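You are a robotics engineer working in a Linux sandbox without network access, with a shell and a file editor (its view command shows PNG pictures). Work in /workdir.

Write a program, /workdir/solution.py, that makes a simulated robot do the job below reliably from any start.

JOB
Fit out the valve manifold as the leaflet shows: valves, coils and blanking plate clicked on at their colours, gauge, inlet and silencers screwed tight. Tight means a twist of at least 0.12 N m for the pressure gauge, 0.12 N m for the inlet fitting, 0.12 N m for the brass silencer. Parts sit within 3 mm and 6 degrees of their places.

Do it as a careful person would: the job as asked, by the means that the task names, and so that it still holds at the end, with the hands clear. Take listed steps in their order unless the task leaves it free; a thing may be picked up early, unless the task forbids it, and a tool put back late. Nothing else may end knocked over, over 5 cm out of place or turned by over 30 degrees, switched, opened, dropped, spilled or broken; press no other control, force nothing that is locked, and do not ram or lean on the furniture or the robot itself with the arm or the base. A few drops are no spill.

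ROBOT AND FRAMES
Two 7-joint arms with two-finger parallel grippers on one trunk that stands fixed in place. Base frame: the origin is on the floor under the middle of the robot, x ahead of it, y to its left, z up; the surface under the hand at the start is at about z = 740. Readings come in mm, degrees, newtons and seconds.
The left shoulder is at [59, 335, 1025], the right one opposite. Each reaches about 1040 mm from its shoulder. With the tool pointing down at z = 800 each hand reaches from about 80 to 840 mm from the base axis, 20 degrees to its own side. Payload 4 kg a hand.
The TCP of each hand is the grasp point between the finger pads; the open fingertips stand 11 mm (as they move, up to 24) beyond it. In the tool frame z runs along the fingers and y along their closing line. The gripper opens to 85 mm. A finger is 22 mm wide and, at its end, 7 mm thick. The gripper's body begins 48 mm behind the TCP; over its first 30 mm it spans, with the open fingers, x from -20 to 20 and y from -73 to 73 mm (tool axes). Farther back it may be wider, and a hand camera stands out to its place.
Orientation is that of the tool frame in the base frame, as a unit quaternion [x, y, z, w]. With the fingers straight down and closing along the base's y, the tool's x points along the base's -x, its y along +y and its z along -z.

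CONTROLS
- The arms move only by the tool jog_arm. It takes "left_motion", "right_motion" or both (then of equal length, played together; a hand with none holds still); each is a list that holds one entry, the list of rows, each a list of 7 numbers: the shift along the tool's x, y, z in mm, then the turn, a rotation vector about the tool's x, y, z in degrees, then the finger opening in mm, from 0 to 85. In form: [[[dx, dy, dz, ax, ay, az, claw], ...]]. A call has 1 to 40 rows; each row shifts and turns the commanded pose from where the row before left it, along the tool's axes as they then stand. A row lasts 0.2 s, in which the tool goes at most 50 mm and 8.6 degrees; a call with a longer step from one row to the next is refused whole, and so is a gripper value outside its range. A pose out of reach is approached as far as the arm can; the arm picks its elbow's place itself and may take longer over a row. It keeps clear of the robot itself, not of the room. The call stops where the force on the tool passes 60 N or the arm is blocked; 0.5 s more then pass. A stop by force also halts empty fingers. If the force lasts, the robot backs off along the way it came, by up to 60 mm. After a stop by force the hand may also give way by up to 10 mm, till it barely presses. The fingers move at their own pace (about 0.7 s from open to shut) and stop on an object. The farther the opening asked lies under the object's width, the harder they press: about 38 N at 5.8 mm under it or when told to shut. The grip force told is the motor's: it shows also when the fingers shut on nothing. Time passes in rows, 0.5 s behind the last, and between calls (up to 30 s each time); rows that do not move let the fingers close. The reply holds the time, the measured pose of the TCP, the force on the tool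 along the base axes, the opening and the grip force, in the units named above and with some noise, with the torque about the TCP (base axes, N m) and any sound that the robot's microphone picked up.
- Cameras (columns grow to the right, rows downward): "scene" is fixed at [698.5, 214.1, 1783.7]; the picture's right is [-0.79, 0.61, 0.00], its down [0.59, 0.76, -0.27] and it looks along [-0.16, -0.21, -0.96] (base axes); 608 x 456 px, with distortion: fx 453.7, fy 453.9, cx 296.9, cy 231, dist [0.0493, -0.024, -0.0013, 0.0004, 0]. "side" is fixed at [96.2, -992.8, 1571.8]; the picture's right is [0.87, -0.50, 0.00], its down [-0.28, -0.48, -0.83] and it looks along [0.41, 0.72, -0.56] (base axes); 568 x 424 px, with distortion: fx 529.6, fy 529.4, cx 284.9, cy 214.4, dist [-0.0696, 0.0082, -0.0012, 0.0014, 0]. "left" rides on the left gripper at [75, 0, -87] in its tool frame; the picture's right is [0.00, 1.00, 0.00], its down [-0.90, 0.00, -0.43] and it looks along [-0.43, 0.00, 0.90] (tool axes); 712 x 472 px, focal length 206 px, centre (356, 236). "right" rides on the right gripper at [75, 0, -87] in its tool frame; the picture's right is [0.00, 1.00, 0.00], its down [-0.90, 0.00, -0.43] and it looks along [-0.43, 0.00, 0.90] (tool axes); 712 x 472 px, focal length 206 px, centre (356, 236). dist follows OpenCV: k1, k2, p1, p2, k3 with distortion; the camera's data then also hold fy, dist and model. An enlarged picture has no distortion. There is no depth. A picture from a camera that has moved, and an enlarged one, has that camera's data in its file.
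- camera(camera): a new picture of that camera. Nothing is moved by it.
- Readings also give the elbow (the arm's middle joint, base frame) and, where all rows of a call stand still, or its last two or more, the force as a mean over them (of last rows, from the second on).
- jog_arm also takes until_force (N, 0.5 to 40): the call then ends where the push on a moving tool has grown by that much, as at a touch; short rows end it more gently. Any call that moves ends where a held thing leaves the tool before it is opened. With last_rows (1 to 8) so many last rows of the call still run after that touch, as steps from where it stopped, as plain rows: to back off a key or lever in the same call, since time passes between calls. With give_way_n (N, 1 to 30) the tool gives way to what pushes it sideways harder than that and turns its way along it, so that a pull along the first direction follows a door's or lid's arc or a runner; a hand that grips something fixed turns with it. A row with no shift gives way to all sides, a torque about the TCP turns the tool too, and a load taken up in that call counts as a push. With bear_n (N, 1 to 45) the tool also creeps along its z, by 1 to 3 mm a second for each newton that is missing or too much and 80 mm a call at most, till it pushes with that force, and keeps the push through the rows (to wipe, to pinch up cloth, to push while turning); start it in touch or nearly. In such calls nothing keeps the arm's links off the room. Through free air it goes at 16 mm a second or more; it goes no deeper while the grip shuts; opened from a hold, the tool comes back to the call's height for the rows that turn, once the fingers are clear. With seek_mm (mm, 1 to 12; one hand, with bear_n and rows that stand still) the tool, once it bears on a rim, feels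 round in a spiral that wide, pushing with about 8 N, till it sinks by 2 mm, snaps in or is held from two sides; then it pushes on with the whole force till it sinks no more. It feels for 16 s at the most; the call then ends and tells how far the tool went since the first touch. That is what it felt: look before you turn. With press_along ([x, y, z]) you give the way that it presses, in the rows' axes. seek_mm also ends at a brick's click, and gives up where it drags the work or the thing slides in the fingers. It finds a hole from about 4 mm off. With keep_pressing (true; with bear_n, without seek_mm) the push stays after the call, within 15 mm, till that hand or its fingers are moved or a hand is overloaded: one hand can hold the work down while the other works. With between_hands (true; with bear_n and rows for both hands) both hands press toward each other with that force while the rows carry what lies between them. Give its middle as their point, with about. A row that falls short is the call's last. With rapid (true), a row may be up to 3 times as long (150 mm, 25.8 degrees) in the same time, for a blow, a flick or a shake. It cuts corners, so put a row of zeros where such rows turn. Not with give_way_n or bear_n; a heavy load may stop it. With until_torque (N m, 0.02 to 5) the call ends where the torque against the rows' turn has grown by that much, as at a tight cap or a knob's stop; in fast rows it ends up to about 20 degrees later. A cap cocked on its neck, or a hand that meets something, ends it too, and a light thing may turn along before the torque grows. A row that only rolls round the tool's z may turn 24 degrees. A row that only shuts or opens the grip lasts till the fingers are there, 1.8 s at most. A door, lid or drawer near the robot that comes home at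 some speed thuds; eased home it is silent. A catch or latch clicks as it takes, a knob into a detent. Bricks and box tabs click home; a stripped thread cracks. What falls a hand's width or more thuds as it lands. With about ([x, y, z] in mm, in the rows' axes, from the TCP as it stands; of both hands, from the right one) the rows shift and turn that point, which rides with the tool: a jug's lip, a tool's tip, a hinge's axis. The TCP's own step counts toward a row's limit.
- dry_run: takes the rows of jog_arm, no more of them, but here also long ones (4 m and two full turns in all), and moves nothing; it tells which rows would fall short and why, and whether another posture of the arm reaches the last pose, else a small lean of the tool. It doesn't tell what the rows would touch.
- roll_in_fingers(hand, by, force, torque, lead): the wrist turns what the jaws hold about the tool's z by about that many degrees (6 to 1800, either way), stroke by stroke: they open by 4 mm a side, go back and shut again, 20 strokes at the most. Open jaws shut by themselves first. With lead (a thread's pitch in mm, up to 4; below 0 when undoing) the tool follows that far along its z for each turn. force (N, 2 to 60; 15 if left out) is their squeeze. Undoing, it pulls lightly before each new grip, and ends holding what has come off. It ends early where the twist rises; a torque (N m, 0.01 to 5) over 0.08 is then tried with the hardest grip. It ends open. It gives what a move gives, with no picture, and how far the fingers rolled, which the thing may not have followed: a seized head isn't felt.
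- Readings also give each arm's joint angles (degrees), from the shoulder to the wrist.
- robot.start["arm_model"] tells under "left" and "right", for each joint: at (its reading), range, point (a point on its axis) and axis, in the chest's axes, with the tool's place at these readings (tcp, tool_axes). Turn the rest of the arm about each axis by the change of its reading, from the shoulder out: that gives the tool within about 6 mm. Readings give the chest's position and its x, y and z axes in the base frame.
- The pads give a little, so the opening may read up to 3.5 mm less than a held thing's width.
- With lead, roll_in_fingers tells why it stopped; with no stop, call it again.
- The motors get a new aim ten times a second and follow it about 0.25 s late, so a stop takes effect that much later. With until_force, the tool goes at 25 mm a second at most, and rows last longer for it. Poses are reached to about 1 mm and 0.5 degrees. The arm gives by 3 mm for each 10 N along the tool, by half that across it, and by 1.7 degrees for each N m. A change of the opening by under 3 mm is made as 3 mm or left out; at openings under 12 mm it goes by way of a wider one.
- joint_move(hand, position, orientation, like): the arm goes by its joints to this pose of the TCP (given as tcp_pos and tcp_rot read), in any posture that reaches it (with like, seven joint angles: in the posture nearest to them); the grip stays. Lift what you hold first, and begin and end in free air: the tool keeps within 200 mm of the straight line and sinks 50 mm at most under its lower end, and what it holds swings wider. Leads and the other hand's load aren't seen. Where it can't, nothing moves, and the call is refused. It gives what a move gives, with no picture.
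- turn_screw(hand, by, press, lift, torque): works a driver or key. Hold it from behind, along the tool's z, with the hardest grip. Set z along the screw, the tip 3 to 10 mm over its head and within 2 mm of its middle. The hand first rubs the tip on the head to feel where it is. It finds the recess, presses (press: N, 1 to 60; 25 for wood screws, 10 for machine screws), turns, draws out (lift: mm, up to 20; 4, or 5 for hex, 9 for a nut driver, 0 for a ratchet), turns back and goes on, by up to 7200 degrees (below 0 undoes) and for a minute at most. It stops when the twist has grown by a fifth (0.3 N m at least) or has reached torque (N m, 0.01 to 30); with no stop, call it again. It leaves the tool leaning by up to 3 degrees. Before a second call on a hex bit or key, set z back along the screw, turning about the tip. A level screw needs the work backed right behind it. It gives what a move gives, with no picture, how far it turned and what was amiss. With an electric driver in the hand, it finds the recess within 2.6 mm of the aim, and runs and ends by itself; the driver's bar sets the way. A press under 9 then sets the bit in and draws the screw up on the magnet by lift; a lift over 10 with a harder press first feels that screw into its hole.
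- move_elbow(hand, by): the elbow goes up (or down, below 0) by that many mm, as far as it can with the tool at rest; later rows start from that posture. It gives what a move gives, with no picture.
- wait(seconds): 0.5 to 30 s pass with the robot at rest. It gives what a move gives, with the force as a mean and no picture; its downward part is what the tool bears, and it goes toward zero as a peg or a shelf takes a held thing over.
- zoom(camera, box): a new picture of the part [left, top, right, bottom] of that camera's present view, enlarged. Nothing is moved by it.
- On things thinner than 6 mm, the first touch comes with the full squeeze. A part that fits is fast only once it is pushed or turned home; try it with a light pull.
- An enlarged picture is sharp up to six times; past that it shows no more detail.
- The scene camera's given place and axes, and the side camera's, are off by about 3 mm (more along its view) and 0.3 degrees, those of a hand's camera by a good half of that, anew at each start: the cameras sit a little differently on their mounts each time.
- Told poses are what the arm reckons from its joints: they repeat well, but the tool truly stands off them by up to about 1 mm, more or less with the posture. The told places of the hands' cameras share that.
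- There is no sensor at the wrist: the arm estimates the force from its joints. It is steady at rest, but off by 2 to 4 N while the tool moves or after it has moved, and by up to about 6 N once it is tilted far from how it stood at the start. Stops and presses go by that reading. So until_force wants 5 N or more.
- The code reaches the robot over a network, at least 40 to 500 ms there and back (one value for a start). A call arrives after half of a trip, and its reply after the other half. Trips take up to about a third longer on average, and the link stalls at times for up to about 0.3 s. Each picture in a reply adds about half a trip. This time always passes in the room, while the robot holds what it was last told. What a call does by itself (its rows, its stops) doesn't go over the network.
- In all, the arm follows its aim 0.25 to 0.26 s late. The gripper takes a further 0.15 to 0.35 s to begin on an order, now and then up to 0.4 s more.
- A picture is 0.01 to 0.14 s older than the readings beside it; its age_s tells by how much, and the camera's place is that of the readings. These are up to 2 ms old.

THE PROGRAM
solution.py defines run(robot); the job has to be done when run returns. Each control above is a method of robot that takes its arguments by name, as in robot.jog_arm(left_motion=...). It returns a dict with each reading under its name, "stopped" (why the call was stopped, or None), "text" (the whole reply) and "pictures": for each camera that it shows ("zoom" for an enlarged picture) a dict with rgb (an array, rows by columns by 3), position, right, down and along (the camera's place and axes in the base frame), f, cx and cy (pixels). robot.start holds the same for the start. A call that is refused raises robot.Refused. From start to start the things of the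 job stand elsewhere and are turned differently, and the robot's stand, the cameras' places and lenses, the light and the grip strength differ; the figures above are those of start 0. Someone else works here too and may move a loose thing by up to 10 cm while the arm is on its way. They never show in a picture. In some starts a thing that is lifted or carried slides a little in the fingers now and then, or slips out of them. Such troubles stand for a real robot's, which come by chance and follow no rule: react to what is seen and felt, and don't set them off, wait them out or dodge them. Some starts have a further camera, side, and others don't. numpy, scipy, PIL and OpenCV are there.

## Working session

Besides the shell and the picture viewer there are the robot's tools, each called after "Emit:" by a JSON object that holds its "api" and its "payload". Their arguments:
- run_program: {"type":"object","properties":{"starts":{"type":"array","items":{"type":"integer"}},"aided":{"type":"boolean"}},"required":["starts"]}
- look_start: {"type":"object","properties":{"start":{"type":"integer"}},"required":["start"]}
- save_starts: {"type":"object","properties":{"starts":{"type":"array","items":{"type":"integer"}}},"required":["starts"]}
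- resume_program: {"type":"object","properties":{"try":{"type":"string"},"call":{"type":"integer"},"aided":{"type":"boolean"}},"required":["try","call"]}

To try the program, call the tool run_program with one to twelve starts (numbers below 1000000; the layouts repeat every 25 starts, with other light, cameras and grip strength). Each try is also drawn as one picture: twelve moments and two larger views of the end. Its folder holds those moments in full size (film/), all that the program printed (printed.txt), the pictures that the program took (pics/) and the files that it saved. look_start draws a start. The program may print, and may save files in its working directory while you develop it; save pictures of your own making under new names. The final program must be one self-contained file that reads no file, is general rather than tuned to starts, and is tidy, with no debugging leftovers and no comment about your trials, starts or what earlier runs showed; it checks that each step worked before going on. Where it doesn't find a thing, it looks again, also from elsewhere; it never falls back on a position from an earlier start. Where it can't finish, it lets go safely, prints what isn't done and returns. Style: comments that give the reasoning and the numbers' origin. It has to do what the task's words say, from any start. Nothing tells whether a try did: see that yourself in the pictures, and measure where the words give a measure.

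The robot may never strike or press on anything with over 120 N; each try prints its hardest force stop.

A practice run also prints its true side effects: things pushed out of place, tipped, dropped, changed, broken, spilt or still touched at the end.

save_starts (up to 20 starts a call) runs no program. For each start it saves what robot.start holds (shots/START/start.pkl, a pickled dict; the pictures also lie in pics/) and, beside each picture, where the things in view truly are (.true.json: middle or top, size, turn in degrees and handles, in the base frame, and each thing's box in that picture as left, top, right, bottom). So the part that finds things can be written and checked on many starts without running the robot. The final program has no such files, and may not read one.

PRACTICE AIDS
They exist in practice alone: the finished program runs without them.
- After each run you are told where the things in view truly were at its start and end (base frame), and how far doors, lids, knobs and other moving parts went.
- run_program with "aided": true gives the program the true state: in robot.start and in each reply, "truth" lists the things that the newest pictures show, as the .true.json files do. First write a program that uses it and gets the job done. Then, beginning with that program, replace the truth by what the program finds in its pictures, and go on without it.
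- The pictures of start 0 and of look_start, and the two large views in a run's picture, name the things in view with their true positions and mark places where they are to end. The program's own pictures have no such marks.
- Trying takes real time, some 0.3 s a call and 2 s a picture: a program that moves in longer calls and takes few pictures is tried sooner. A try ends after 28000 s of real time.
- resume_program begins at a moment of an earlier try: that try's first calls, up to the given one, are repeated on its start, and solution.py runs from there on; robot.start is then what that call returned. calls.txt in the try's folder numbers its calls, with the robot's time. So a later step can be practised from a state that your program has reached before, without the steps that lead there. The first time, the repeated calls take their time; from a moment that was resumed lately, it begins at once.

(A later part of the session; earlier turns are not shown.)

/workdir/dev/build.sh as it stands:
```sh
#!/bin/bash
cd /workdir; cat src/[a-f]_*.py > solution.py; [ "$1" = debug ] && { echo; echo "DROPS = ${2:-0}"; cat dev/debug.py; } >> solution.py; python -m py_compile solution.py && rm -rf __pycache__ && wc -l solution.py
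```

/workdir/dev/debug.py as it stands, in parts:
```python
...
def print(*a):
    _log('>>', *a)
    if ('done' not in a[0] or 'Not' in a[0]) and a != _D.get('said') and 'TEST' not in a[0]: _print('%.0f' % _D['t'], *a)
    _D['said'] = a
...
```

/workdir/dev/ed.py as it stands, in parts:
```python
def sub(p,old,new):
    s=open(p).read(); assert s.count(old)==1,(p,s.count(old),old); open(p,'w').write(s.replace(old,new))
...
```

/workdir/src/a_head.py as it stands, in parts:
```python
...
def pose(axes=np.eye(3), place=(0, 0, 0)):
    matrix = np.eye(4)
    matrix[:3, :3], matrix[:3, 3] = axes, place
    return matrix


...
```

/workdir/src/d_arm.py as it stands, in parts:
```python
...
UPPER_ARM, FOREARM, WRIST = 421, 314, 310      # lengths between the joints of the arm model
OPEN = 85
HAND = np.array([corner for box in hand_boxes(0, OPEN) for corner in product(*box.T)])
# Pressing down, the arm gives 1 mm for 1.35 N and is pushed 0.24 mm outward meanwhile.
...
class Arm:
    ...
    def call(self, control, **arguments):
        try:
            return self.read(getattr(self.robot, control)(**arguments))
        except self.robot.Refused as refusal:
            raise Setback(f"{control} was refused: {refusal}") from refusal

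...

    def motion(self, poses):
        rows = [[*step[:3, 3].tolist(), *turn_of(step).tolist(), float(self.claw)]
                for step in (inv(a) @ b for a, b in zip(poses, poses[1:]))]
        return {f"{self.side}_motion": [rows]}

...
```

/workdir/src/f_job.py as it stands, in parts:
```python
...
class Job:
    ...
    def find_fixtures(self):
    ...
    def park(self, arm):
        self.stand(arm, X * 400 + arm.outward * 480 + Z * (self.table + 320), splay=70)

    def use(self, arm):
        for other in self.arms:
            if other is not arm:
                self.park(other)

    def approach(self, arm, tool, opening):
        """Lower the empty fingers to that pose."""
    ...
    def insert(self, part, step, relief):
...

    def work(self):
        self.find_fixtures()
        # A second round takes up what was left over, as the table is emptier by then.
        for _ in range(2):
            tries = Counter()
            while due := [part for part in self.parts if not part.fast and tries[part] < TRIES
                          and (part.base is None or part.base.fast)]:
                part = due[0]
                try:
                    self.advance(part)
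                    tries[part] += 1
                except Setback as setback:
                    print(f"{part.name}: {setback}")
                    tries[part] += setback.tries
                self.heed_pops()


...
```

```bash
cd /workdir && python - <<'EOF'
import glob,re,numpy as np
np.set_printoptions(linewidth=200)
J={'l':[], 'r':[]}
for f in sorted(glob.glob('runs/02[3-7]_*/log.txt')+glob.glob('runs/019_*/log.txt')):
    for line in open(f):
        m=re.search(r'posture (\w) .*\[(.*)\]',line)
        if m:
            q=[int(x) for x in m.group(2).split()]
            J[m.group(1)].append(q)
            if q[1]<3 or abs(q[0])>95 or abs(q[2])>95 or abs(q[4])>110 or q[5]<10: print(f.split('/')[1], line.strip()[:140])
for s in J:
    a=np.array(J[s]); print(s,len(a)); print(np.percentile(a,[0,1,50,99,100],axis=0).round())
EOF
for r in 024_start10 024_start100 018_start7; do grep -n -B6 "can't reach" runs/$r/log.txt | cut -c1-260 | head -24; done
```

```text
019_start10 344.9 #131         posture l elbow off 216 dy -117 roll err -86 [ 84  60  48  95 -18  -1 -36]
019_start10 373.0 #147       posture l elbow off 96 dy -92 roll err 18 [ -44   10  -24   93 -176  -77  -74]
019_start10 488.9 #163       posture l elbow off 206 dy 143 roll err -35 [ -45   75  -76   81 -142  -94  112]
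019_start10 495.5 #168         posture l elbow off 41 dy 36 roll err -6 [ -32   55  -35   83 -173  -81  141]
019_start10 509.8 #173         posture l elbow off 181 dy 118 roll err -34 [ -30   84  -78   62 -154  -73  -93]
019_start10 525.9 #186       posture l elbow off 93 dy 72 roll err -14 [  -4   59  -52   69 -135  -72  -92]
019_start10 531.3 #190         posture l elbow off 93 dy 71 roll err -14 [  -3   59  -52   69 -134  -72  -92]
019_start10 628.8 #196       posture l elbow off 32 dy 28 roll err -4 [  -7   62  -34   50 -149  -76  -29]
019_start10 634.0 #200         posture l elbow off 36 dy 31 roll err -5 [  -8   62  -36   51 -148  -75  -22]
019_start10 646.5 #207         posture l elbow off 22 dy 18 roll err -3 [ -12   32  -44  106 -153  -52  -41]
019_start10 660.5 #214       posture l elbow off 18 dy 15 roll err -2 [  -9   37  -41   48 -156 -102  -31]
019_start10 704.3 #231       posture l elbow off 92 dy 72 roll err -14 [ -19   70  -60   47 -135  -82   77]
019_start10 707.8 #234         posture l elbow off 93 dy 72 roll err -14 [ -19   70  -60   48 -135  -82   77]
019_start10 720.8 #239         posture l elbow off 162 dy 114 roll err -31 [ -22   77  -72   64 -154  -67 -100]
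019_start10 735.9 #251       posture l elbow off 86 dy 64 roll err -13 [   4   61  -50   63 -135  -74  -95]
019_start10 741.5 #255         posture l elbow off 88 dy 65 roll err -13 [   4   61  -50   63 -135  -74  -95]
019_start10 846.6 #261       posture l elbow off 97 dy -93 roll err 19 [ -44   10  -24   94 -176  -77  -74]
019_start10 884.1 #281       posture l elbow off 19 dy 16 roll err -2 [  -9   37  -41   47 -156 -102  -31]
019_start10 921.0 #295       posture l elbow off 94 dy -90 roll err 18 [ -46   10  -26   94 -176  -77  -74]
019_start10 964.2 #317       posture l elbow off 266 dy 153 roll err -58 [ -17   80  -86   90 -131  -62   56]
019_start10 971.0 #322         posture l elbow off 110 dy 86 roll err -25 [  -9   58  -52   91 -174  -48   90]
019_start10 988.4 #330         posture l elbow off 198 dy 139 roll err -51 [ -24   80  -72   80 -154  -40 -112]
019_start10 1006.9 #344       posture l elbow off 100 dy 65 roll err -15 [  11   64  -57   54 -130  -82  -54]
019_start10 1013.6 #348         posture l elbow off 99 dy 65 roll err -15 [  11   64  -57   54 -130  -82  -54]
019_start10 1033.3 #360       posture l elbow off 33 dy -32 roll err 7 [ -69   17  -60   92 -165  -79  -85]
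019_start10 1130.9 #414       posture l elbow off 69 dy 54 roll err -10 [  -2   67  -53   42 -133  -85  -53]
019_start10 1134.6 #417         posture l elbow off 69 dy 54 roll err -10 [  -2   66  -53   43 -133  -85  -53]
019_start10 1146.6 #421         posture l elbow off 179 dy 92 roll err -29 [   4   57  -71   90 -124  -74  -23]
019_start10 1166.5 #431       posture l elbow off 95 dy -91 roll err 18 [ -44   10  -24   93 -176  -77  -74]
019_start28 246.3 #105         posture l elbow off 165 dy 117 roll err 138 [ -8  60 -59 114 -42  -1 112]
019_start9 103.0 #44        posture r elbow off 112 dy 55 roll err -8 [ 25  49 -44 121 111  63  40]
019_start9 106.6 #47          posture r elbow off 112 dy 54 roll err -8 [ 25  49 -44 121 111  64  39]
023_start125 282.7 #103         posture l elbow off 144 dy 96 roll err -61 [  5  60 -54 102 -16   2  80]
023_start158 870.6 #261       posture r elbow off 102 dy -97 roll err -36 [ 17  38   6 102  41   4 130]
023_start158 877.5 #265         posture r elbow off 102 dy -98 roll err -41 [ 17  38   6 102  37   4 134]
023_start183 955.5 #287       posture r elbow off 101 dy -97 roll err -29 [ 17  38   5 102  50   4 121]
023_start183 963.4 #291         posture r elbow off 103 dy -99 roll err -35 [ 18  38   6 102  43   4 128]
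023_start186 677.8 #224         posture l elbow off 267 dy -216 roll err -94 [ 73  47  54 127   6  -9 -61]
023_start186 700.6 #238       posture l elbow off 6 dy 5 roll err -0 [   0   45  -27   85 -157  -56  102]
023_start186 706.0 #242         posture l elbow off 6 dy 6 roll err -0 [   0   45  -28   85 -157  -56   92]
023_start186 814.9 #248       posture l elbow off 5 dy -5 roll err 2 [ -18   44  -26   86 -158  -55  -44]
023_start186 820.8 #252         posture l elbow off 2 dy 1 roll err 1 [ -19   44  -28   86 -157  -55  -60]
023_start186 831.7 #257         posture l elbow off 8 dy 6 roll err -0 [   7   45  -27   80 -159  -60 -113]
023_start186 848.0 #269       posture l elbow off 32 dy 27 roll err -5 [   4   48  -34   81 -151  -59  -88]
023_start186 853.4 #273         posture l elbow off 22 dy 19 roll err -3 [   5   48  -30   81 -154  -59  -99]
023_start186 961.1 #280       posture l elbow off 93 dy -89 roll err 18 [ -45   11  -26   93 -175  -78  -74]
023_start186 1149.3 #379       posture l elbow off 100 dy 72 roll err -13 [  -3   66  -61   51 -119  -81  111]
023_start186 1153.4 #382         posture l elbow off 101 dy 73 roll err -13 [  -3   66  -61   52 -119  -81  110]
023_start186 1167.2 #387         posture l elbow off 95 dy 55 roll err -16 [  17   49  -48   84 -143  -72  -12]
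023_start186 1183.1 #394       posture l elbow off 92 dy -88 roll err 18 [ -45   11  -26   93 -176  -77  -74]
023_start186 1208.8 #406       posture l elbow off 22 dy 19 roll err -3 [  -9   37  -43   48 -155 -101  -31]
023_start186 1241.5 #420       posture l elbow off 95 dy -91 roll err 18 [ -44   10  -25   94 -176  -77  -74]
024_start10 614.4 #254         posture l elbow off 216 dy -116 roll err -114 [ 85  60  48  94   9   0 -63]
024_start10 646.6 #273       posture l elbow off 93 dy -89 roll err 18 [ -46   10  -26   94 -175  -77  -74]
024_start10 761.9 #289       posture l elbow off 210 dy 146 roll err -36 [ -46   75  -77   81 -142  -94  112]
024_start10 768.1 #294         posture l elbow off 31 dy 27 roll err -5 [ -31   54  -32   83 -175  -81  143]
024_start10 782.2 #299       posture l elbow off 176 dy 117 roll err -33 [ -30   84  -76   62 -156  -72  -92]
024_start10 793.5 #307       posture l elbow off 89 dy 62 roll err -13 [ -16   46  -74   47 -134 -109  -42]
024_start10 841.2 #325       posture l elbow off 90 dy 74 roll err -17 [ -17   54  -52   83 -142  -60 -126]
024_start10 844.0 #328         posture l elbow off 76 dy 62 roll err -12 [ -10   52  -48   81 -139  -64 -131]
024_start10 857.7 #332         posture l elbow off 255 dy 107 roll err -36 [   4   71  -86   88 -109  -86   59]
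024_start10 878.4 #341       posture l elbow off 96 dy -92 roll err 19 [ -45   10  -25   94 -176  -77  -74]
024_start10 930.1 #374       posture l elbow off 16 dy 14 roll err -2 [   6   52  -28   69 -156  -64 -110]
024_start10 933.6 #377         posture l elbow off 15 dy 13 roll err -2 [   6   52  -28   70 -156  -64 -110]
024_start10 1031.8 #384       posture l elbow off 30 dy 26 roll err -4 [  -7   61  -33   50 -150  -75  -31]
024_start10 1035.8 #388         posture l elbow off 30 dy 26 roll err -4 [  -7   61  -34   51 -150  -75  -22]
024_start10 1048.1 #394       posture l elbow off 103 dy 72 roll err -16 [   3   62  -57   61 -131  -79   69]
024_start10 1058.0 #400       posture l elbow off 13 dy 11 roll err -1 [  -8   36  -38   49 -158 -101  -30]
024_start10 1104.0 #419       posture l elbow off 94 dy 68 roll err -15 [   3   58  -52   70 -136  -72   34]
024_start10 1107.5 #422         posture l elbow off 94 dy 68 roll err -15 [   3   58  -52   70 -135  -71   35]
024_start10 1113.3 #426         posture l elbow off 80 dy 59 roll err -12 [   5   59  -49   61 -138  -76   27]
024_start10 1126.2 #437       posture l elbow off 61 dy 48 roll err -10 [   7   58  -42   63 -143  -71   -1]
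024_start10 1131.1 #441         posture l elbow off 62 dy 48 roll err -10 [   7   58  -42   63 -143  -71    0]
024_start10 1245.2 #448       posture l elbow off 94 dy -90 roll err 18 [ -46   10  -26   94 -176  -77  -74]
024_start10 1270.7 #463       posture l elbow off 23 dy 19 roll err -3 [  -9   38  -43   47 -155 -102  -31]
024_start10 1314.6 #478       posture l elbow off 20 dy 15 roll err -2 [  -7   25  -51   70 -160  -93  -34]
024_start10 1326.8 #487       posture l elbow off 86 dy 58 roll err -13 [  11   66  -55   48 -131  -84   41]
024_start10 1330.8 #490         posture l elbow off 88 dy 60 roll err -13 [  11   67  -55   49 -130  -82   40]
024_start10 1339.5 #496         posture l elbow off 94 dy 63 roll err -14 [  12   66  -56   52 -130  -81   37]
024_start10 1356.6 #510       posture l elbow off 59 dy 42 roll err -9 [  15   59  -42   55 -144  -76  -49]
024_start10 1362.3 #514         posture l elbow off 57 dy 41 roll err -9 [  15   59  -42   54 -144  -77  -48]
024_start10 1379.5 #525       posture l elbow off 92 dy -88 roll err 18 [ -46   11  -27   93 -175  -77  -75]
024_start10 1438.9 #556       posture l elbow off 24 dy 21 roll err -3 [ -10   38  -44   48 -155 -102  -32]
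024_start10 1478.1 #570       posture l elbow off 22 dy 16 roll err -3 [  -7   25  -52   70 -160  -93  -34]
024_start10 1487.4 #578       posture l elbow off 95 dy -92 roll err 19 [ -44   10  -24   94 -176  -77  -74]
024_start10 1531.2 #597       posture l elbow off 19 dy 17 roll err -2 [  -9   37  -41   47 -156 -102  -31]
024_start10 1592.8 #612       posture l elbow off 15 dy 11 roll err -2 [  -6   25  -49   70 -161  -93  -33]
024_start10 1606.4 #621       posture l elbow off 97 dy 64 roll err -16 [  10   65  -58   52 -136  -78   39]
024_start10 1619.5 #624         posture l elbow off 113 dy 76 roll err -20 [   4   65  -62   57 -137  -72   41]
024_start10 1629.6 #630         posture l elbow off 143 dy 86 roll err -29 [  -5   49  -67   93 -140  -57   21]
024_start10 1649.0 #639       posture l elbow off 2 dy 2 roll err 1 [  -6   35  -33   48 -162 -100  -28]
024_start10 1701.1 #654       posture l elbow off 2 dy -1 roll err 2 [  -1   23  -41   70 -165  -92  -30]
024_start10 1713.4 #663       posture l elbow off 90 dy 68 roll err -18 [   0   60  -52   66 -154  -57 -130]
024_start10 1717.8 #666         posture l elbow off 91 dy 69 roll err -19 [  -1   61  -52   65 -154  -58 -130]
024_start10 1727.7 #672         posture l elbow off 47 dy 33 roll err -7 [  22   63  -39   43 -146  -82 -137]
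024_start10 1742.7 #683       posture l elbow off 83 dy 54 roll err -12 [  17   65  -54   47 -133  -84  -53]
024_start10 1748.9 #687         posture l elbow off 82 dy 53 roll err -12 [  17   65  -53   47 -133  -84  -54]
024_start10 1765.5 #698       posture l elbow off 65 dy 51 roll err -9 [  -2   66  -50   43 -135  -84  -53]
024_start10 1770.7 #702         posture l elbow off 65 dy 51 roll err -9 [  -2   66  -50   42 -135  -85  -53]
024_start10 1782.7 #706         posture l elbow off 163 dy 88 roll err -27 [   5   55  -67   90 -127  -72  -21]
024_start10 1800.9 #715       posture l elbow off 94 dy -90 roll err 18 [ -44   10  -24   93 -176  -77  -74]
024_start10 1833.3 #731       posture l elbow off 23 dy 20 roll err -3 [  -9   38  -43   47 -155 -102  -32]
024_start10 1860.6 #742       posture l elbow off 94 dy -90 roll err 18 [ -46   10  -26   94 -176  -77  -74]
024_start10 1957.0 #800       posture l elbow off 22 dy 19 roll err -3 [  -9   37  -43   48 -155 -102  -31]
024_start10 1983.9 #812       posture l elbow off 94 dy -90 roll err 18 [ -45   10  -25   94 -176  -77  -74]
024_start10 2127.9 #896       posture l elbow off 25 dy 21 roll err -3 [ -10   38  -44   48 -154 -102  -32]
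024_start10 2151.3 #910       posture l elbow off 98 dy 70 roll err -19 [   1   55  -54   73 -141  -59   -9]
024_start10 2156.3 #913       posture l elbow off 113 dy 73 roll err -18 [   7   63  -60   60 -133  -75   35]
024_start10 2162.0 #916         posture l elbow off 131 dy 87 roll err -24 [   0   64  -64   66 -135  -67   36]
024_start10 2172.2 #920         posture l elbow off 105 dy 78 roll err -19 [  -5   68  -59   56 -155  -69 -108]
024_start10 2187.8 #934       posture l elbow off 50 dy 37 roll err -8 [  16   62  -41   46 -144  -81 -135]
024_start10 2194.4 #938         posture l elbow off 51 dy 38 roll err -8 [  16   62  -41   47 -144  -80 -134]
024_start10 2207.9 #948       posture l elbow off 40 dy -38 roll err 8 [ -68   16  -57   93 -166  -79  -84]
024_start10 2236.4 #965       posture l elbow off 67 dy 49 roll err -10 [ -14   43  -64   48 -141 -106  -39]
024_start10 2252.7 #974       posture l elbow off 39 dy -38 roll err 8 [ -68   16  -57   93 -166  -79  -84]
024_start10 2436.8 #1105      posture l elbow off 50 dy 37 roll err -8 [  16   62  -40   47 -145  -80 -135]
024_start10 2442.6 #1108        posture l elbow off 50 dy 37 roll err -8 [  16   62  -40   47 -145  -80 -135]
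024_start10 2460.6 #1120      posture l elbow off 111 dy 68 roll err -16 [  11   69  -66   47 -121  -88   37]
024_start10 2467.3 #1124        posture l elbow off 109 dy 66 roll err -15 [  11   69  -66   46 -121  -88   38]
024_start10 2485.5 #1138      posture l elbow off 58 dy 44 roll err -9 [ -14   41  -60   48 -144 -105  -37]
024_start10 2502.5 #1149      posture l elbow off 60 dy -58 roll err 12 [ -62   14  -49   93 -169  -78  -81]
024_start10 2616.2 #1213      posture l elbow off 58 dy 45 roll err -9 [ -14   42  -60   48 -143 -105  -37]
024_start10 2629.8 #1222      posture l elbow off 55 dy -53 roll err 11 [ -62   14  -49   92 -169  -78  -81]
024_start10 2656.5 #1235      posture l elbow off 59 dy 46 roll err -9 [ -14   42  -60   47 -144 -105  -38]
024_start10 2671.4 #1243      posture l elbow off 56 dy -54 roll err 11 [ -64   14  -51   93 -169  -78  -81]
024_start10 2697.2 #1255      posture l elbow off 59 dy 45 roll err -9 [ -14   42  -60   47 -144 -106  -37]
024_start10 2794.8 #1515  posture l elbow off 93 dy -89 roll err 18 [ -46   10  -26   94 -175  -77  -74]
024_start7 1182.8 #448       posture l elbow off 269 dy -159 roll err 233 [ 91  54  58 116  48 -27  93]
024_start7 1200.9 #454         posture l elbow off 340 dy -194 roll err -146 [  97   64   72  116 -121   39 -105]
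024_start9 100.9 #45        posture r elbow off 114 dy 55 roll err -8 [ 25  49 -44 120 111  64  40]
024_start9 104.5 #48          posture r elbow off 113 dy 56 roll err -8 [ 25  49 -44 121 112  64  39]
025_start2 200.2 #79        posture l elbow off 42 dy 23 roll err 3 [ 32  43 -28 120 111  50  36]
025_start8 898.9 #274       posture r elbow off 87 dy -83 roll err -16 [ 14  38   1 102  64   6 109]
025_start8 906.2 #278         posture r elbow off 96 dy -91 roll err -16 [ 16  38   3 103  65   4 106]
026_start100 227.0 #102         posture l elbow off 141 dy 95 roll err -47 [  5  60 -54 103 -32   2  95]
026_start11 262.5 #126       posture r elbow off 3 dy -2 roll err 2 [ 17  40 -23 129 132  44  29]
026_start11 265.6 #129         posture r elbow off 3 dy -2 roll err 2 [ 18  40 -23 128 131  44  29]
026_start3 293.5 #126       posture r elbow off 141 dy 108 roll err -23 [-13  55 -56 124 129  57  58]
026_start3 299.8 #131         posture r elbow off 65 dy -58 roll err 19 [ 19  39  -7 124 150  31  17]
< truncated lines 140-199 >
... posture r elbow off 75 dy -72 roll err -15 [-19  39  -4 100 140 -59 132]
026_start3 1992.5 #787       posture r elbow off 124 dy -123 roll err -15 [  9  54  15  82 109 -73 -48]
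026_start3 2003.6 #794       posture r elbow off 102 dy -101 roll err -20 [  19   33   27   50  166 -100   -8]
026_start3 2040.1 #807       posture r elbow off 131 dy -91 roll err -33 [ 65  33  28 101 161 -50  12]
026_start3 2044.5 #810         posture r elbow off 131 dy -92 roll err -33 [ 64  33  28 101 161 -50  12]
026_start3 2056.7 #815         posture r elbow off 121 dy -110 roll err -25 [ 38  52  28  62 157 -71  79]
026_start3 2076.3 #831       posture r elbow off 178 dy -162 roll err -35 [ 47  55  48  66 141 -75  -2]
026_start3 2085.1 #837         posture r elbow off 104 dy -94 roll err -22 [ 34  50  20  65 163 -68 -15]
026_start3 2099.2 #847       posture r elbow off 201 dy -189 roll err -39 [ 28  14  66  96 167 -78 -53]
026_start3 2137.4 #870       posture r elbow off 104 dy -103 roll err -21 [  20   33   29   50  164 -100   -8]
026_start3 2156.0 #878       posture r elbow off 172 dy -163 roll err -33 [ 18  11  50  96 171 -77 -59]
026_start3 2202.7 #903       posture r elbow off 119 dy -117 roll err -17 [ 19  51  13  89 121 -79 -36]
026_start3 2206.2 #906         posture r elbow off 119 dy -116 roll err -17 [ 19  51  13  89 121 -79 -36]
026_start3 2220.8 #911         posture r elbow off 20 dy -18 roll err -5 [  6  45 -18  90 150 -57 118]
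026_start3 2232.4 #918       posture r elbow off 103 dy -78 roll err -24 [ 50  38  17  88 167 -56  90]
026_start3 2236.3 #922         posture r elbow off 115 dy -87 roll err -27 [ 53  38  20  89 165 -55  92]
026_start3 2249.8 #928         posture r elbow off 145 dy -136 roll err -30 [ 37  51  34  68 152 -69  86]
026_start3 2271.1 #947       posture r elbow off 98 dy -90 roll err -20 [ 29  48  15  68 168 -66  76]
026_start3 2276.0 #951         posture r elbow off 108 dy -99 roll err -23 [ 31  48  19  69 165 -66  78]
026_start3 2290.3 #961       posture r elbow off 207 dy -175 roll err -49 [ 63  44  48  93 158 -52 120]
026_start3 2297.1 #967         posture r elbow off 196 dy -165 roll err -44 [ 61  44  45  91 162 -54 109]
026_start3 2312.4 #973       posture r elbow off 200 dy -181 roll err -34 [ 47  62  62  59 113 -84 -85]
026_start3 2327.8 #983       posture r elbow off 103 dy -101 roll err -20 [  20   33   27   50  165 -100   -9]
026_start3 2356.0 #997       posture r elbow off 99 dy -89 roll err -20 [ 36  54  23  56 156 -72  74]
026_start3 2363.2 #1000        posture r elbow off 121 dy -104 roll err -25 [ 44  52  30  62 155 -71  74]
026_start3 2365.5 #1002        posture r elbow off 121 dy -105 roll err -25 [ 44  53  30  62 155 -71  73]
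026_start3 2380.4 #1010      posture r elbow off 153 dy -152 roll err -30 [  30   37   56   51  149 -104    1]
026_start3 2397.2 #1022      posture r elbow off 191 dy -179 roll err -37 [ 25  13  61  96 169 -78 -55]
026_start3 2492.9 #1077      posture r elbow off 160 dy -150 roll err -37 [ 39  32  29 105 165 -56  26]
026_start3 2498.2 #1082        posture r elbow off 142 dy -133 roll err -33 [ 35  31  22 105 169 -54  24]
026_start3 2511.6 #1089      posture r elbow off 149 dy -138 roll err -28 [ 41  58  45  55 134 -81 -78]
026_start3 2523.9 #1097      posture r elbow off 128 dy -128 roll err -25 [  26   35   42   50  157 -102   -4]
026_start3 2541.8 #1108      posture r elbow off 132 dy -123 roll err -31 [ 36  56  34  59 160 -51 158]
026_start3 2545.3 #1111        posture r elbow off 134 dy -125 roll err -32 [ 36  57  34  59 160 -50 157]
026_start3 2559.1 #1118        posture r elbow off 267 dy -222 roll err -66 [ 77  42  64 112 158 -45 114]
026_start3 2575.0 #1127      posture r elbow off 160 dy -159 roll err -28 [ 10  43  24  96 136 -79 155]
026_start3 2582.4 #1133        posture r elbow off 124 dy -123 roll err -23 [  3  42  13  95 142 -75 149]
026_start3 2598.0 #1139        posture r elbow off 170 dy -169 roll err -16 [ 20  58  31  79  98 -81 -49]
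026_start3 2618.6 #1154      posture r elbow off 104 dy -93 roll err -21 [ 38  57  29  52 156 -76  74]
026_start3 2622.7 #1158        posture r elbow off 104 dy -93 roll err -21 [ 38  57  28  52 156 -76  75]
026_start3 2637.2 #1168      posture r elbow off 192 dy -188 roll err -37 [ 20  59  54  62 136 -79 -10]
026_start3 2645.4 #1174        posture r elbow off 100 dy -99 roll err -20 [  6  52  17  61 166 -70 -21]
026_start3 2662.8 #1184      posture r elbow off 109 dy -108 roll err -21 [  22   33   32   50  163 -100   -8]
026_start3 2677.1 #1194      posture r elbow off 153 dy -151 roll err -30 [ 25  55  37  64 125 -68 -92]
026_start3 2682.9 #1199        posture r elbow off 108 dy -107 roll err -23 [ 17  52  19  64 139 -61 -99]
026_start3 2697.0 #1203        posture r elbow off 268 dy -222 roll err -66 [ 77  43  64 112 159 -45 113]
026_start3 2711.3 #1212      posture r elbow off 151 dy -150 roll err -27 [  8  42  22  96 137 -78 154]
026_start3 2718.0 #1218        posture r elbow off 120 dy -119 roll err -22 [  2  42  12  95 142 -75 149]
026_start3 2731.3 #1222        posture r elbow off 138 dy -138 roll err -16 [ 13  64  31  60 106 -95 -50]
026_start3 2750.4 #1235      posture r elbow off 127 dy -116 roll err -25 [ 38  55  33  58 152 -74  81]
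026_start3 2754.5 #1239        posture r elbow off 127 dy -117 roll err -25 [ 38  55  33  58 152 -74  81]
026_start3 2769.5 #1249  posture r elbow off 311 dy -268 roll err -60 [ 37  30  96  96 150 -88 -32]
l 2249
[[ -78.    8.  -91.   22. -176. -109. -175.]
 [ -61.    9.  -72.   35. -166.  -90. -123.]
 [   4.   42.  -15.   70.    2.   73.   68.]
 [  60.   75.   42.  118.   50.  105.  166.]
 [  97.   86.   72.  130.  111.  117.  170.]]
r 3438
[[ -76.    8.  -81.    2.  -71. -104. -120.]
 [ -66.    9.  -70.   32.  -55.  -78. -108.]
 [  10.   47.  -12.   70.    4.   68.   59.]
 [  63.   72.   44.  113.  161.  106.  160.]
 [  78.   83.   96.  129.  172.  110.  165.]]
2172-2713.2 #1268      . jog_ l 1  [ 590.6  259.5 1119.6] F [0.2 0.2 0.6] w 84.8
2173-2715.5 #1269      . move l 0 {'by': 300} [ 590.3  259.3 1119.8] F [-0.2 -0.3  1.4] w 84.8
2174-2715.5 #1270      dry left hand would fall short: row 6, 7 (row 6: joint 4 at its end (1 is at the shoulder); short by 21.0 mm and 1.0 degrees; no clear posture reaches the last pose from here; it does with the tool turned by [-2.0, -15.0, 0.0] degrees ab
2175-2715.5 #1271      dry left hand would fall short: row 6, 7 (row 6: joint 4 at its end (1 is at the shoulder); short by 21.0 mm and 1.0 degrees; no clear posture reaches the last pose from here; it does with the tool turned by [-2.0, -15.0, 0.0] degrees ab
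2176-2715.5 #1272      dry left hand would fall short: row 6, 7 (row 6: joint 4 at its end (1 is at the shoulder); short by 21.0 mm and 1.0 degrees; no clear posture reaches the last pose from here; it does with the tool turned by [-2.0, -15.0, 0.0] degrees ab
2177-2715.5 #1273      dry left hand would fall short: row 8, 9, 10, 11, 12, 13, 14, 15, 16, 17 (row 8: joint 5, 7 at its end (1 is at the shoulder); short by 15.0 mm and 13.0 degrees; no clear posture reaches the last pose from here; it does with the tool tur
2178:2715.5 #1273>> green coil: the left arm can't reach the pose
--
2188-2717.8 #1278      . jog_ l 1  [ 590.4  259.6 1119.7] F [-0.2 -0.4  1.5] w 84.8
2189-2718.6 #1279      . move l 0 {'by': 300} [ 590.5  259.6 1119.7] F [-0.2 -0.2  1.5] w 84.8
2190-2718.6 #1280      dry left hand would fall short: row 6, 7 (row 6: joint 4 at its end (1 is at the shoulder); short by 21.0 mm and 1.0 degrees; no clear posture reaches the last pose from here; it does with the tool turned by [-2.0, -15.0, 0.0] degrees ab
2191-2718.6 #1281      dry left hand would fall short: row 6, 7 (row 6: joint 4 at its end (1 is at the shoulder); short by 21.0 mm and 1.0 degrees; no clear posture reaches the last pose from here; it does with the tool turned by [-2.0, -15.0, 0.0] degrees ab
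2192-2718.6 #1282      dry left hand would fall short: row 6, 7 (row 6: joint 4 at its end (1 is at the shoulder); short by 21.0 mm and 1.0 degrees; no clear posture reaches the last pose from here; it does with the tool turned by [-2.0, -15.0, 0.0] degrees ab
2193-2718.6 #1283      dry left hand would fall short: row 8, 9, 10, 11, 12, 13, 14, 15, 16, 17 (row 8: joint 5, 7 at its end (1 is at the shoulder); short by 15.0 mm and 13.0 degrees; no clear posture reaches the last pose from here; it does with the tool tur
2194:2718.6 #1283>> green coil: the left arm can't reach the pose
--
2204-2720.8 #1288      . jog_ l 1  [ 590.5  259.6 1119.6] F [-0.2 -0.3  1.5] w 84.8
2205-2721.7 #1289      . move l 0 {'by': 300} [ 590.4  259.6 1119.6] F [-0.2 -0.3  1.5] w 84.8
2206-2721.7 #1290      dry left hand would fall short: row 6, 7 (row 6: joint 4 at its end (1 is at the shoulder); short by 21.0 mm and 1.0 degrees; no clear posture reaches the last pose from here; it does with the tool turned by [-2.0, -15.0, 0.0] degrees ab
2207-2721.7 #1291      dry left hand would fall short: row 6, 7 (row 6: joint 4 at its end (1 is at the shoulder); short by 21.0 mm and 1.0 degrees; no clear posture reaches the last pose from here; it does with the tool turned by [-2.0, -15.0, 0.0] degrees ab
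2208-2721.7 #1292      dry left hand would fall short: row 6, 7 (row 6: joint 4 at its end (1 is at the shoulder); short by 21.0 mm and 1.0 degrees; no clear posture reaches the last pose from here; it does with the tool turned by [-2.0, -15.0, 0.0] degrees ab
2209-2721.7 #1293      dry left hand would fall short: row 8, 9, 10, 11, 12, 13, 14, 15, 16, 17 (row 8: joint 5, 7 at its end (1 is at the shoulder); short by 15.0 mm and 13.0 degrees; no clear posture reaches the last pose from here; it does with the tool tur
2210:2721.7 #1293>> green coil: the left arm can't reach the pose
--
3460-3743.4 #2071      . jog_ l 1  [ 620.8  430.3 1120.3] F [-1.4  1.4 -0.8] w 85.1
3461-3744.7 #2072      . move l 0 {'by': 300} [ 620.7  430.3 1120.5] F [-1.5  1.4  0.2] w 85.1
3462-3744.7 #2073      dry left hand would fall short: row 4, 5, 6 (row 4: joint 6 at its end (1 is at the shoulder); short by 10.0 mm and 1.0 degrees; no clear posture reaches the last pose from here; it does with the tool turned by [0.0, -30.0, 0.0] degrees 
3463-3744.7 #2074      dry left hand would fall short: row 4, 5, 6 (row 4: joint 6 at its end (1 is at the shoulder); short by 10.0 mm and 1.0 degrees; no clear posture reaches the last pose from here; it does with the tool turned by [0.0, -30.0, 0.0] degrees 
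3464-3744.7 #2075      dry left hand would fall short: row 4, 5, 6 (row 4: joint 6 at its end (1 is at the shoulder); short by 10.0 mm and 1.0 degrees; no clear posture reaches the last pose from here; it does with the tool turned by [0.0, -30.0, 0.0] degrees 
3465-3744.7 #2076      dry left hand would fall short: row 12, 13, 14, 15, 16 (row 12: joint 6 at its end (1 is at the shoulder); short by 23.0 mm and 24.0 degrees; no clear posture reaches the last pose from here; it does with the tool turned by [0.0, -30.0, 
3466:3744.7 #2076>> yellow coil: the left arm can't reach the pose
--
3561-3852.9 #2141      . jog_ l 1  [ 619.5  430.1 1120.4] F [-2.3  0.9 -2.1] w 85.1
3562-3853.7 #2142      . move l 0 {'by': 300} [ 619.5  430.1 1120.4] F [-2.2  0.9 -2.2] w 85.1
3563-3853.7 #2143      dry left hand would fall short: row 4, 5, 6 (row 4: joint 6 at its end (1 is at the shoulder); short by 10.0 mm and 1.0 degrees; no clear posture reaches the last pose from here; it does with the tool turned by [0.0, -30.0, 0.0] degrees 
3564-3853.7 #2144      dry left hand would fall short: row 4, 5, 6 (row 4: joint 6 at its end (1 is at the shoulder); short by 10.0 mm and 1.0 degrees; no clear posture reaches the last pose from here; it does with the tool turned by [0.0, -30.0, 0.0] degrees 
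3565-3853.7 #2145      dry left hand would fall short: row 4, 5, 6 (row 4: joint 6 at its end (1 is at the shoulder); short by 10.0 mm and 1.0 degrees; no clear posture reaches the last pose from here; it does with the tool turned by [0.0, -30.0, 0.0] degrees 
3566-3853.7 #2146      dry left hand would fall short: row 12, 13, 14, 15, 16 (row 12: joint 6 at its end (1 is at the shoulder); short by 19.0 mm and 20.0 degrees; no clear posture reaches the last pose from here; it does with the tool turned by [0.0, -30.0, 
3567:3853.7 #2146>> yellow coil: the left arm can't reach the pose
--
3613-3899.5 #2180      . jog_ l 1  [ 619.9  430.6 1121.3] F [-1.3  1.4 -1.3] w 85.1
3614-3900.4 #2181      . move l 0 {'by': 300} [ 619.9  430.6 1121.3] F [-1.3  1.4 -1.3] w 85.1
3615-3900.4 #2182      dry left hand would fall short: row 4, 5, 6 (row 4: joint 6 at its end (1 is at the shoulder); short by 9.0 mm and 1.0 degrees; no clear posture reaches the last pose from here; it does with the tool turned by [0.0, -30.0, 0.0] degrees a
3616-3900.4 #2183      dry left hand would fall short: row 4, 5, 6 (row 4: joint 6 at its end (1 is at the shoulder); short by 10.0 mm and 1.0 degrees; no clear posture reaches the last pose from here; it does with the tool turned by [0.0, -30.0, 0.0] degrees 
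3617-3900.4 #2184      dry left hand would fall short: row 4, 5, 6 (row 4: joint 6 at its end (1 is at the shoulder); short by 10.0 mm and 1.0 degrees; no clear posture reaches the last pose from here; it does with the tool turned by [0.0, -30.0, 0.0] degrees 
3618-3900.4 #2185      dry left hand would fall short: row 12, 13, 14, 15, 16 (row 12: joint 6 at its end (1 is at the shoulder); short by 19.0 mm and 20.0 degrees; no clear posture reaches the last pose from here; it does with the tool turned by [0.0, -30.0, 
3619:3900.4 #2185>> yellow coil: the left arm can't reach the pose
--
1789-2117.2 #956       . jog_ l 1  [ 620.3  429.3 1118.5] F [ 0.7 -0.4  0.9] w 85.2
1790-2118.5 #957       . move l 0 {'by': 300} [ 620.9  429.5 1118.2] F [ 0.6 -1.5  0.5] w 85.2
1791-2118.5 #958       dry left hand would fall short: row 4, 5, 6 (row 4: joint 6 at its end (1 is at the shoulder); short by 10.0 mm and 1.0 degrees; no clear posture reaches the last pose from here; it does with the tool turned by [0.0, -30.0, 0.0] degrees 
1792-2118.5 #959       dry left hand would fall short: row 4, 5, 6 (row 4: joint 6 at its end (1 is at the shoulder); short by 10.0 mm and 1.0 degrees; no clear posture reaches the last pose from here; it does with the tool turned by [0.0, -30.0, 0.0] degrees 
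1793-2118.5 #960       dry left hand would fall short: row 4, 5, 6 (row 4: joint 6 at its end (1 is at the shoulder); short by 10.0 mm and 1.0 degrees; no clear posture reaches the last pose from here; it does with the tool turned by [0.0, -30.0, 0.0] degrees 
1794-2118.5 #961       dry left hand would fall short: row 12, 13, 14, 15, 16 (row 12: joint 6 at its end (1 is at the shoulder); short by 19.0 mm and 20.0 degrees; no clear posture reaches the last pose from here; it does with the tool turned by [0.0, -30.0, 
1795:2118.5 #961 >> yellow coil: the left arm can't reach the pose
```

```bash
cd /workdir && cat > solution.py <<'EOF'
import numpy as np
def run(robot):
    r = robot.start
    def show(tag, r, s='left'): print(tag, r['t'], r[s+'_tcp_pos'], r[s+'_joint angles'], r[s+'_elbow'], r.get('stopped'), r[s+'_width'])
    show('start', r)
    def jm(tag, r, like, s='left'):
        try:
            r = robot.joint_move(hand=s, position=r[s+'_tcp_pos'], orientation=r[s+'_tcp_rot'], like=like); show(tag, r, s)
        except robot.Refused as e: print(tag, 'refused', e)
        return r
    q = np.array(r['left_joint angles'])
    r = jm('usual', r, [0, 25, -25, 80, 10, 80, float(q[6])])
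    q = np.array(r['left_joint angles'])
    r = jm('wristflip', r, [*q[:4].tolist(), float(q[4]-180*np.sign(q[4])), float(-q[5]), float(q[6]-180*np.sign(q[6]))])
    r = jm('usual', r, [0, 25, -25, 80, 10, 80, float(q[6])])
EOF
```

```text
(no output)
```

Emit:
{"api": "resume_program", "payload": {"try": "029_start13", "call": 1}}

```text
start 13: the program ran to its end; ended at 40 s after 3 calls; force stops 0; side effects: none; picture: runs/031_start13/film.png
truly, at the start (base frame, mm): inlet fitting middle [456.0, 190.0, 751.0], turned 99.0 degrees; pressure gauge middle [717.0, 475.0, 759.0], turned 166.0 degrees; brass silencer middle [447.0, 522.0, 750.0], turned -34.0 degrees; brass silencer middle [419.0, 384.0, 750.0], turned -44.0 degrees; red valve middle [689.0, 221.0, 751.0], turned -40.0 degrees; yellow valve middle [686.0, 0.0, 769.0], turned -117.0 degrees; green valve middle [714.0, 329.0, 751.0], turned -60.0 degrees; blanking plate middle [695.0, 104.0, 748.0], turned 105.0 degrees; red coil middle [617.0, -164.0, 753.0], turned -134.0 degrees; yellow coil middle [473.0, -3.0, 753.0], turned 153.0 degrees; green coil middle [704.0, -114.0, 753.0], turned 138.0 degrees; leaflet middle [886.0, 80.0, 873.0], turned -90.0 degrees
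truly, at the end (base frame, mm): inlet fitting middle [456.0, 190.0, 751.0], turned 99.0 degrees; pressure gauge middle [717.0, 475.0, 759.0], turned 166.0 degrees; brass silencer middle [447.0, 522.0, 750.0], turned -34.0 degrees; brass silencer middle [419.0, 384.0, 750.0], turned -44.0 degrees; red valve middle [689.0, 221.0, 751.0], turned -40.0 degrees; yellow valve middle [686.0, 0.0, 769.0], turned -117.0 degrees; green valve middle [714.0, 329.0, 751.0], turned -60.0 degrees; blanking plate middle [695.0, 104.0, 748.0], turned 105.0 degrees; red coil middle [617.0, -164.0, 753.0], turned -134.0 degrees; yellow coil middle [473.0, -3.0, 753.0], turned 153.0 degrees; green coil middle [704.0, -114.0, 753.0], turned 138.0 degrees; leaflet middle [886.0, 80.0, 873.0], turned -90.0 degrees
start 1.5 [440.9, 318.3, 1088.0] [126.5, -42.5, 75.4, 89.8, 41.6, 99.8, 132.7] [233.8, 549.0, 1338.9] None 85.3
usual 10.0 [441.0, 318.2, 1088.1] [-45.9, 20.6, -67.3, 86.6, 19.1, 85.6, 158.5] [152.2, 438.9, 1421.0] None 85.3
wristflip 23.1 [441.5, 318.1, 1088.2] [-44.7, 20.1, -65.6, 86.4, -161.4, -85.6, -21.1] [152.0, 434.1, 1422.1] None 85.3
usual 39.5 [441.9, 318.2, 1088.0] [-16.3, 11.1, -22.7, 87.2, 4.7, 82.7, 173.6] [134.2, 357.9, 1437.9] None 85.3
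```

Emit:
{"api": "resume_program", "payload": {"try": "029_start13", "call": 6}}

```text
start 13: the program ran to its end; ended at 56 s after 3 calls; force stops 0; side effects: none; picture: runs/032_start13/film.png
truly, at the start (base frame, mm): inlet fitting middle [456.0, 190.0, 751.0], turned 99.0 degrees; pressure gauge middle [717.0, 475.0, 759.0], turned 166.0 degrees; brass silencer middle [447.0, 522.0, 750.0], turned -34.0 degrees; brass silencer middle [419.0, 384.0, 750.0], turned -44.0 degrees; red valve middle [689.0, 221.0, 751.0], turned -40.0 degrees; yellow valve middle [686.0, 0.0, 769.0], turned -117.0 degrees; green valve middle [714.0, 329.0, 751.0], turned -60.0 degrees; blanking plate middle [695.0, 104.0, 748.0], turned 105.0 degrees; red coil middle [617.0, -164.0, 753.0], turned -134.0 degrees; yellow coil middle [473.0, -3.0, 753.0], turned 153.0 degrees; green coil middle [704.0, -114.0, 753.0], turned 138.0 degrees; leaflet middle [886.0, 80.0, 873.0], turned -90.0 degrees
truly, at the end (base frame, mm): inlet fitting middle [456.0, 190.0, 751.0], turned 99.0 degrees; pressure gauge middle [717.0, 475.0, 759.0], turned 166.0 degrees; brass silencer middle [447.0, 522.0, 750.0], turned -34.0 degrees; brass silencer middle [419.0, 384.0, 750.0], turned -44.0 degrees; red valve middle [689.0, 221.0, 751.0], turned -40.0 degrees; yellow valve middle [686.0, 0.0, 769.0], turned -117.0 degrees; green valve middle [714.0, 329.0, 751.0], turned -60.0 degrees; blanking plate middle [695.0, 104.0, 748.0], turned 105.0 degrees; red coil middle [617.0, -164.0, 753.0], turned -134.0 degrees; yellow coil middle [473.0, -3.0, 753.0], turned 153.0 degrees; green coil middle [704.0, -114.0, 753.0], turned 138.0 degrees
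start 8.9 [590.2, 260.2, 1120.0] [164.5, -38.0, 128.1, 50.1, 29.8, 102.5, 146.8] [310.1, 382.9, 1358.9] None 85.3
usual 18.6 [589.9, 260.6, 1119.9] [-8.0, 36.3, -38.5, 48.1, 22.4, 101.2, 149.2] [302.8, 371.1, 1366.0] None 85.3
wristflip 40.1 [589.9, 260.2, 1120.0] [-7.4, 36.0, -37.4, 48.2, -157.9, -101.1, -30.5] [301.9, 367.9, 1366.9] None 85.3
usual 55.9 [590.2, 260.3, 1119.5] [-7.9, 36.5, -38.8, 48.0, 22.8, 101.4, 149.3] [304.0, 371.0, 1366.2] None 85.3
```

```bash
cd /workdir && cat dev/ed.py && python - <<'EOF'
import sys; sys.path.insert(0,'dev')
from ed import *
sub(D, '''OPEN = 85
''', '''USUAL = (0, 25, -25, 80, 10, 80)      # the first six joints as the arm reaches ahead, elbow up
OPEN = 85
''')
sub(D, '''    def motion(self, poses):
''', '''    def untwist(self):
        """Shoulder and wrist can each hold a pose in a mirrored way, where their joints soon end.

        Undoing that swings the hand by up to 200 mm, so it has to be empty and high up.
        """
        if min(self.joints[[1, 5]]) < 0:
            roll = self.joints[6] - np.copysign(180, self.joints[6]) * (self.joints[5] < 0)
            with suppress(Setback):     # most poses can be reached all the same
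                self.call("joint_move", hand=self.side, position=self.pose[:3, 3].tolist(),
                          orientation=Rotation.from_matrix(self.pose[:3, :3]).as_quat().tolist(),
                          like=[*USUAL, float(roll)])

    def motion(self, poses):
''')
sub(F, '''                self.park(other)
''', '''                self.park(other)
                other.untwist()
''')
sub(F, '''    def work(self):
        self.find_fixtures()
''', '''    def work(self):
        for arm in self.arms:
            arm.untwist()
        self.find_fixtures()
''')
EOF
dev/build.sh debug; grep -n "UPPER_ARM, FOREARM" -A3 solution.py
```

```text
def sub(p,old,new):
    s=open(p).read(); assert s.count(old)==1,(p,s.count(old),old); open(p,'w').write(s.replace(old,new))
def between(p,a,b,new):
    s=open(p).read(); assert s.count(a)==1,(p,s.count(a),a); i=s.index(a); j=s.index(b,i) if b else len(s); open(p,'w').write(s[:i]+new+s[j:])
A,B,C,D,P,F=['/workdir/src/%s.py'%n for n in('a_head','b_shapes','c_see','d_arm','e_plan','f_job')]
DBG='/workdir/dev/debug.py'
1822 solution.py
613:UPPER_ARM, FOREARM, WRIST = 421, 314, 310      # lengths between the joints of the arm model
614-USUAL = (0, 25, -25, 80, 10, 80)      # the first six joints as the arm reaches ahead, elbow up
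615-OPEN = 85
616-HAND = np.array([corner for box in hand_boxes(0, OPEN) for corner in product(*box.T)])
```

Emit:
{"api": "save_starts", "payload": {"starts": [38,63,88,113,138,39,64,40,65,41,66,42,67,92,43,68,93,31,32,56]}}

```text
shots/38: start.pkl, pics/000_scene.true.json, pics/000_right.true.json, pics/000_left.true.json, pics/000_side.true.json
shots/63: start.pkl, pics/000_scene.true.json, pics/000_right.true.json, pics/000_left.true.json, pics/000_side.true.json
shots/88: start.pkl, pics/000_scene.true.json, pics/000_right.true.json, pics/000_left.true.json, pics/000_side.true.json
shots/113: start.pkl, pics/000_scene.true.json, pics/000_right.true.json, pics/000_left.true.json, pics/000_side.true.json
shots/138: start.pkl, pics/000_scene.true.json, pics/000_right.true.json, pics/000_left.true.json, pics/000_side.true.json
shots/39: start.pkl, pics/000_scene.true.json, pics/000_right.true.json, pics/000_left.true.json, pics/000_side.true.json
shots/64: start.pkl, pics/000_scene.true.json, pics/000_right.true.json, pics/000_left.true.json, pics/000_side.true.json
shots/40: start.pkl, pics/000_scene.true.json, pics/000_right.true.json, pics/000_left.true.json, pics/000_side.true.json
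shots/65: start.pkl, pics/000_scene.true.json, pics/000_right.true.json, pics/000_left.true.json, pics/000_side.true.json
shots/41: start.pkl, pics/000_scene.true.json, pics/000_right.true.json, pics/000_left.true.json, pics/000_side.true.json
shots/66: start.pkl, pics/000_scene.true.json, pics/000_right.true.json, pics/000_left.true.json, pics/000_side.true.json
shots/42: start.pkl, pics/000_scene.true.json, pics/000_right.true.json, pics/000_left.true.json, pics/000_side.true.json
shots/67: start.pkl, pics/000_scene.true.json, pics/000_right.true.json, pics/000_left.true.json, pics/000_side.true.json
shots/92: start.pkl, pics/000_scene.true.json, pics/000_right.true.json, pics/000_left.true.json, pics/000_side.true.json
shots/43: start.pkl, pics/000_scene.true.json, pics/000_right.true.json, pics/000_left.true.json, pics/000_side.true.json
shots/68: start.pkl, pics/000_scene.true.json, pics/000_right.true.json, pics/000_left.true.json, pics/000_side.true.json
shots/93: start.pkl, pics/000_scene.true.json, pics/000_right.true.json, pics/000_left.true.json, pics/000_side.true.json
shots/31: start.pkl, pics/000_scene.true.json, pics/000_right.true.json, pics/000_left.true.json, pics/000_side.true.json
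shots/32: start.pkl, pics/000_scene.true.json, pics/000_right.true.json, pics/000_left.true.json, pics/000_side.true.json
shots/56: start.pkl, pics/000_scene.true.json, pics/000_right.true.json, pics/000_left.true.json, pics/000_side.true.json
```

```bash
cd /workdir && python - <<'EOF'
import pickle
for n in [38, 63, 88, 113, 138, 39, 64, 40, 65, 41, 66, 42, 67, 92, 43, 68, 93, 31, 32, 56]:
    s=pickle.load(open(f'/workdir/shots/{n}/start.pkl','rb'))
    print(n, n%25, s['left_tcp_pos'], s['left_joint angles'], s['right_tcp_pos'], s['right_joint angles'])
EOF
```

```text
38 13 [469.4, 415.8, 1064.1] [35.3, 25.2, 72.1, 87.1, -24.0, 85.1, -142.7] [453.0, -80.4, 1075.3] [22.1, 22.2, -15.6, 74.2, 5.8, 84.3, 142.7]
63 13 [459.3, 289.7, 1086.2] [-26.0, 16.9, -43.3, 83.9, 11.7, 83.8, 162.7] [374.6, -32.6, 1074.1] [39.6, 17.0, -5.1, 81.1, 1.5, 82.0, 135.4]
88 13 [504.2, 331.7, 1044.5] [40.5, 27.6, 64.8, 85.1, -25.1, 83.0, -155.3] [450.0, -94.3, 1068.9] [16.6, 21.7, -21.9, 77.0, 8.0, 82.9, 141.9]
113 13 [551.8, 390.9, 1022.7] [23.9, 33.2, 54.9, 77.3, -26.7, 82.9, -150.4] [477.3, -558.2, 1034.4] [-3.8, 26.2, 39.8, 79.8, -16.7, 79.9, -136.4]
138 13 [496.2, 383.3, 1008.4] [37.4, 32.4, 72.3, 90.9, -31.3, 79.8, -142.0] [452.4, -81.8, 1042.7] [18.3, 23.4, -21.2, 79.2, 8.4, 78.9, 140.4]
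39 14 [459.3, 290.6, 1054.5] [-39.9, 26.2, -68.6, 88.6, 24.5, 81.9, 149.9] [420.3, -186.8, 1075.7] [-15.9, 16.3, -49.6, 87.9, 12.4, 81.5, 145.6]
64 14 [492.1, 230.6, 1035.6] [-5.4, 21.5, -26.4, 84.3, 9.6, 76.5, 158.3] [512.0, -181.1, 1042.0] [-10.5, 31.0, -49.3, 76.2, 23.2, 82.9, 142.6]
40 15 [515.3, 172.3, 1031.3] [-4.4, 29.6, -39.3, 76.7, 18.5, 80.1, 145.7] [413.8, -199.6, 1093.7] [-30.2, 21.6, -72.0, 86.4, 20.5, 86.8, 138.3]
65 15 [510.9, 184.9, 1014.3] [-10.7, 31.4, -47.7, 80.6, 23.2, 78.0, 142.5] [460.4, -289.0, 1080.2] [-42.3, 31.6, -80.9, 84.5, 31.3, 89.8, 143.0]
41 16 [437.9, 138.9, 1097.0] [6.3, 17.5, -28.8, 78.5, 8.3, 86.1, 145.5] [485.6, -244.1, 1071.3] [-28.9, 30.7, -68.2, 80.0, 28.3, 87.7, 142.7]
66 16 [426.8, 171.5, 1093.2] [-0.2, 14.3, -30.9, 83.4, 7.4, 84.3, 149.3] [497.9, -218.5, 1024.8] [-20.6, 31.0, -57.3, 83.5, 26.2, 79.5, 142.4]
42 17 [450.9, 303.0, 1055.7] [-20.9, 14.3, -31.7, 90.6, 7.7, 77.3, 168.3] [524.0, -141.5, 994.6] [-1.1, 34.1, -40.3, 77.3, 21.8, 76.4, 140.6]
67 17 [473.4, 267.2, 1077.5] [-29.4, 23.7, -57.6, 82.1, 20.0, 85.1, 152.3] [454.8, -67.8, 1043.8] [10.6, 27.6, -37.5, 76.7, 16.6, 81.1, 132.5]
92 17 [443.8, 314.2, 1059.5] [-49.3, 39.4, -93.8, 90.6, 39.3, 91.9, 135.9] [520.9, -156.5, 1037.8] [-4.2, 31.9, -44.0, 73.6, 21.8, 82.7, 142.0]
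43 18 [433.9, 151.7, 1049.3] [-1.5, 18.7, -37.1, 87.5, 11.4, 77.7, 143.5] [486.5, -335.4, 1017.6] [44.7, 28.6, 70.3, 92.3, -27.4, 78.6, -151.1]
68 18 [513.6, 174.9, 1043.1] [-8.7, 31.1, -47.8, 75.2, 22.7, 83.4, 142.5] [488.0, -240.1, 1049.2] [-27.6, 31.0, -65.6, 82.8, 28.2, 84.0, 142.2]
93 18 [441.1, 131.4, 1079.3] [6.7, 18.7, -29.5, 80.3, 9.2, 83.3, 144.0] [469.7, -274.0, 1080.4] [-37.6, 31.1, -76.4, 82.3, 30.1, 89.6, 143.1]
31 6 [463.6, 283.9, 1014.2] [-39.2, 31.3, -71.5, 93.3, 30.3, 77.6, 143.5] [529.2, -121.9, 993.3] [3.9, 34.6, -35.6, 74.8, 19.8, 76.7, 140.8]
32 7 [536.2, 86.9, 1008.1] [12.9, 35.2, -26.5, 68.1, 15.1, 80.0, 142.2] [432.2, -330.2, 1087.9] [120.3, -34.6, 81.9, 91.3, 34.3, 93.5, 142.1]
56 6 [481.1, 252.3, 1078.4] [-6.9, 17.9, -24.4, 80.7, 7.4, 83.0, 162.6] [443.1, -123.0, 1071.8] [5.6, 20.4, -33.1, 80.2, 11.1, 82.6, 141.5]
```

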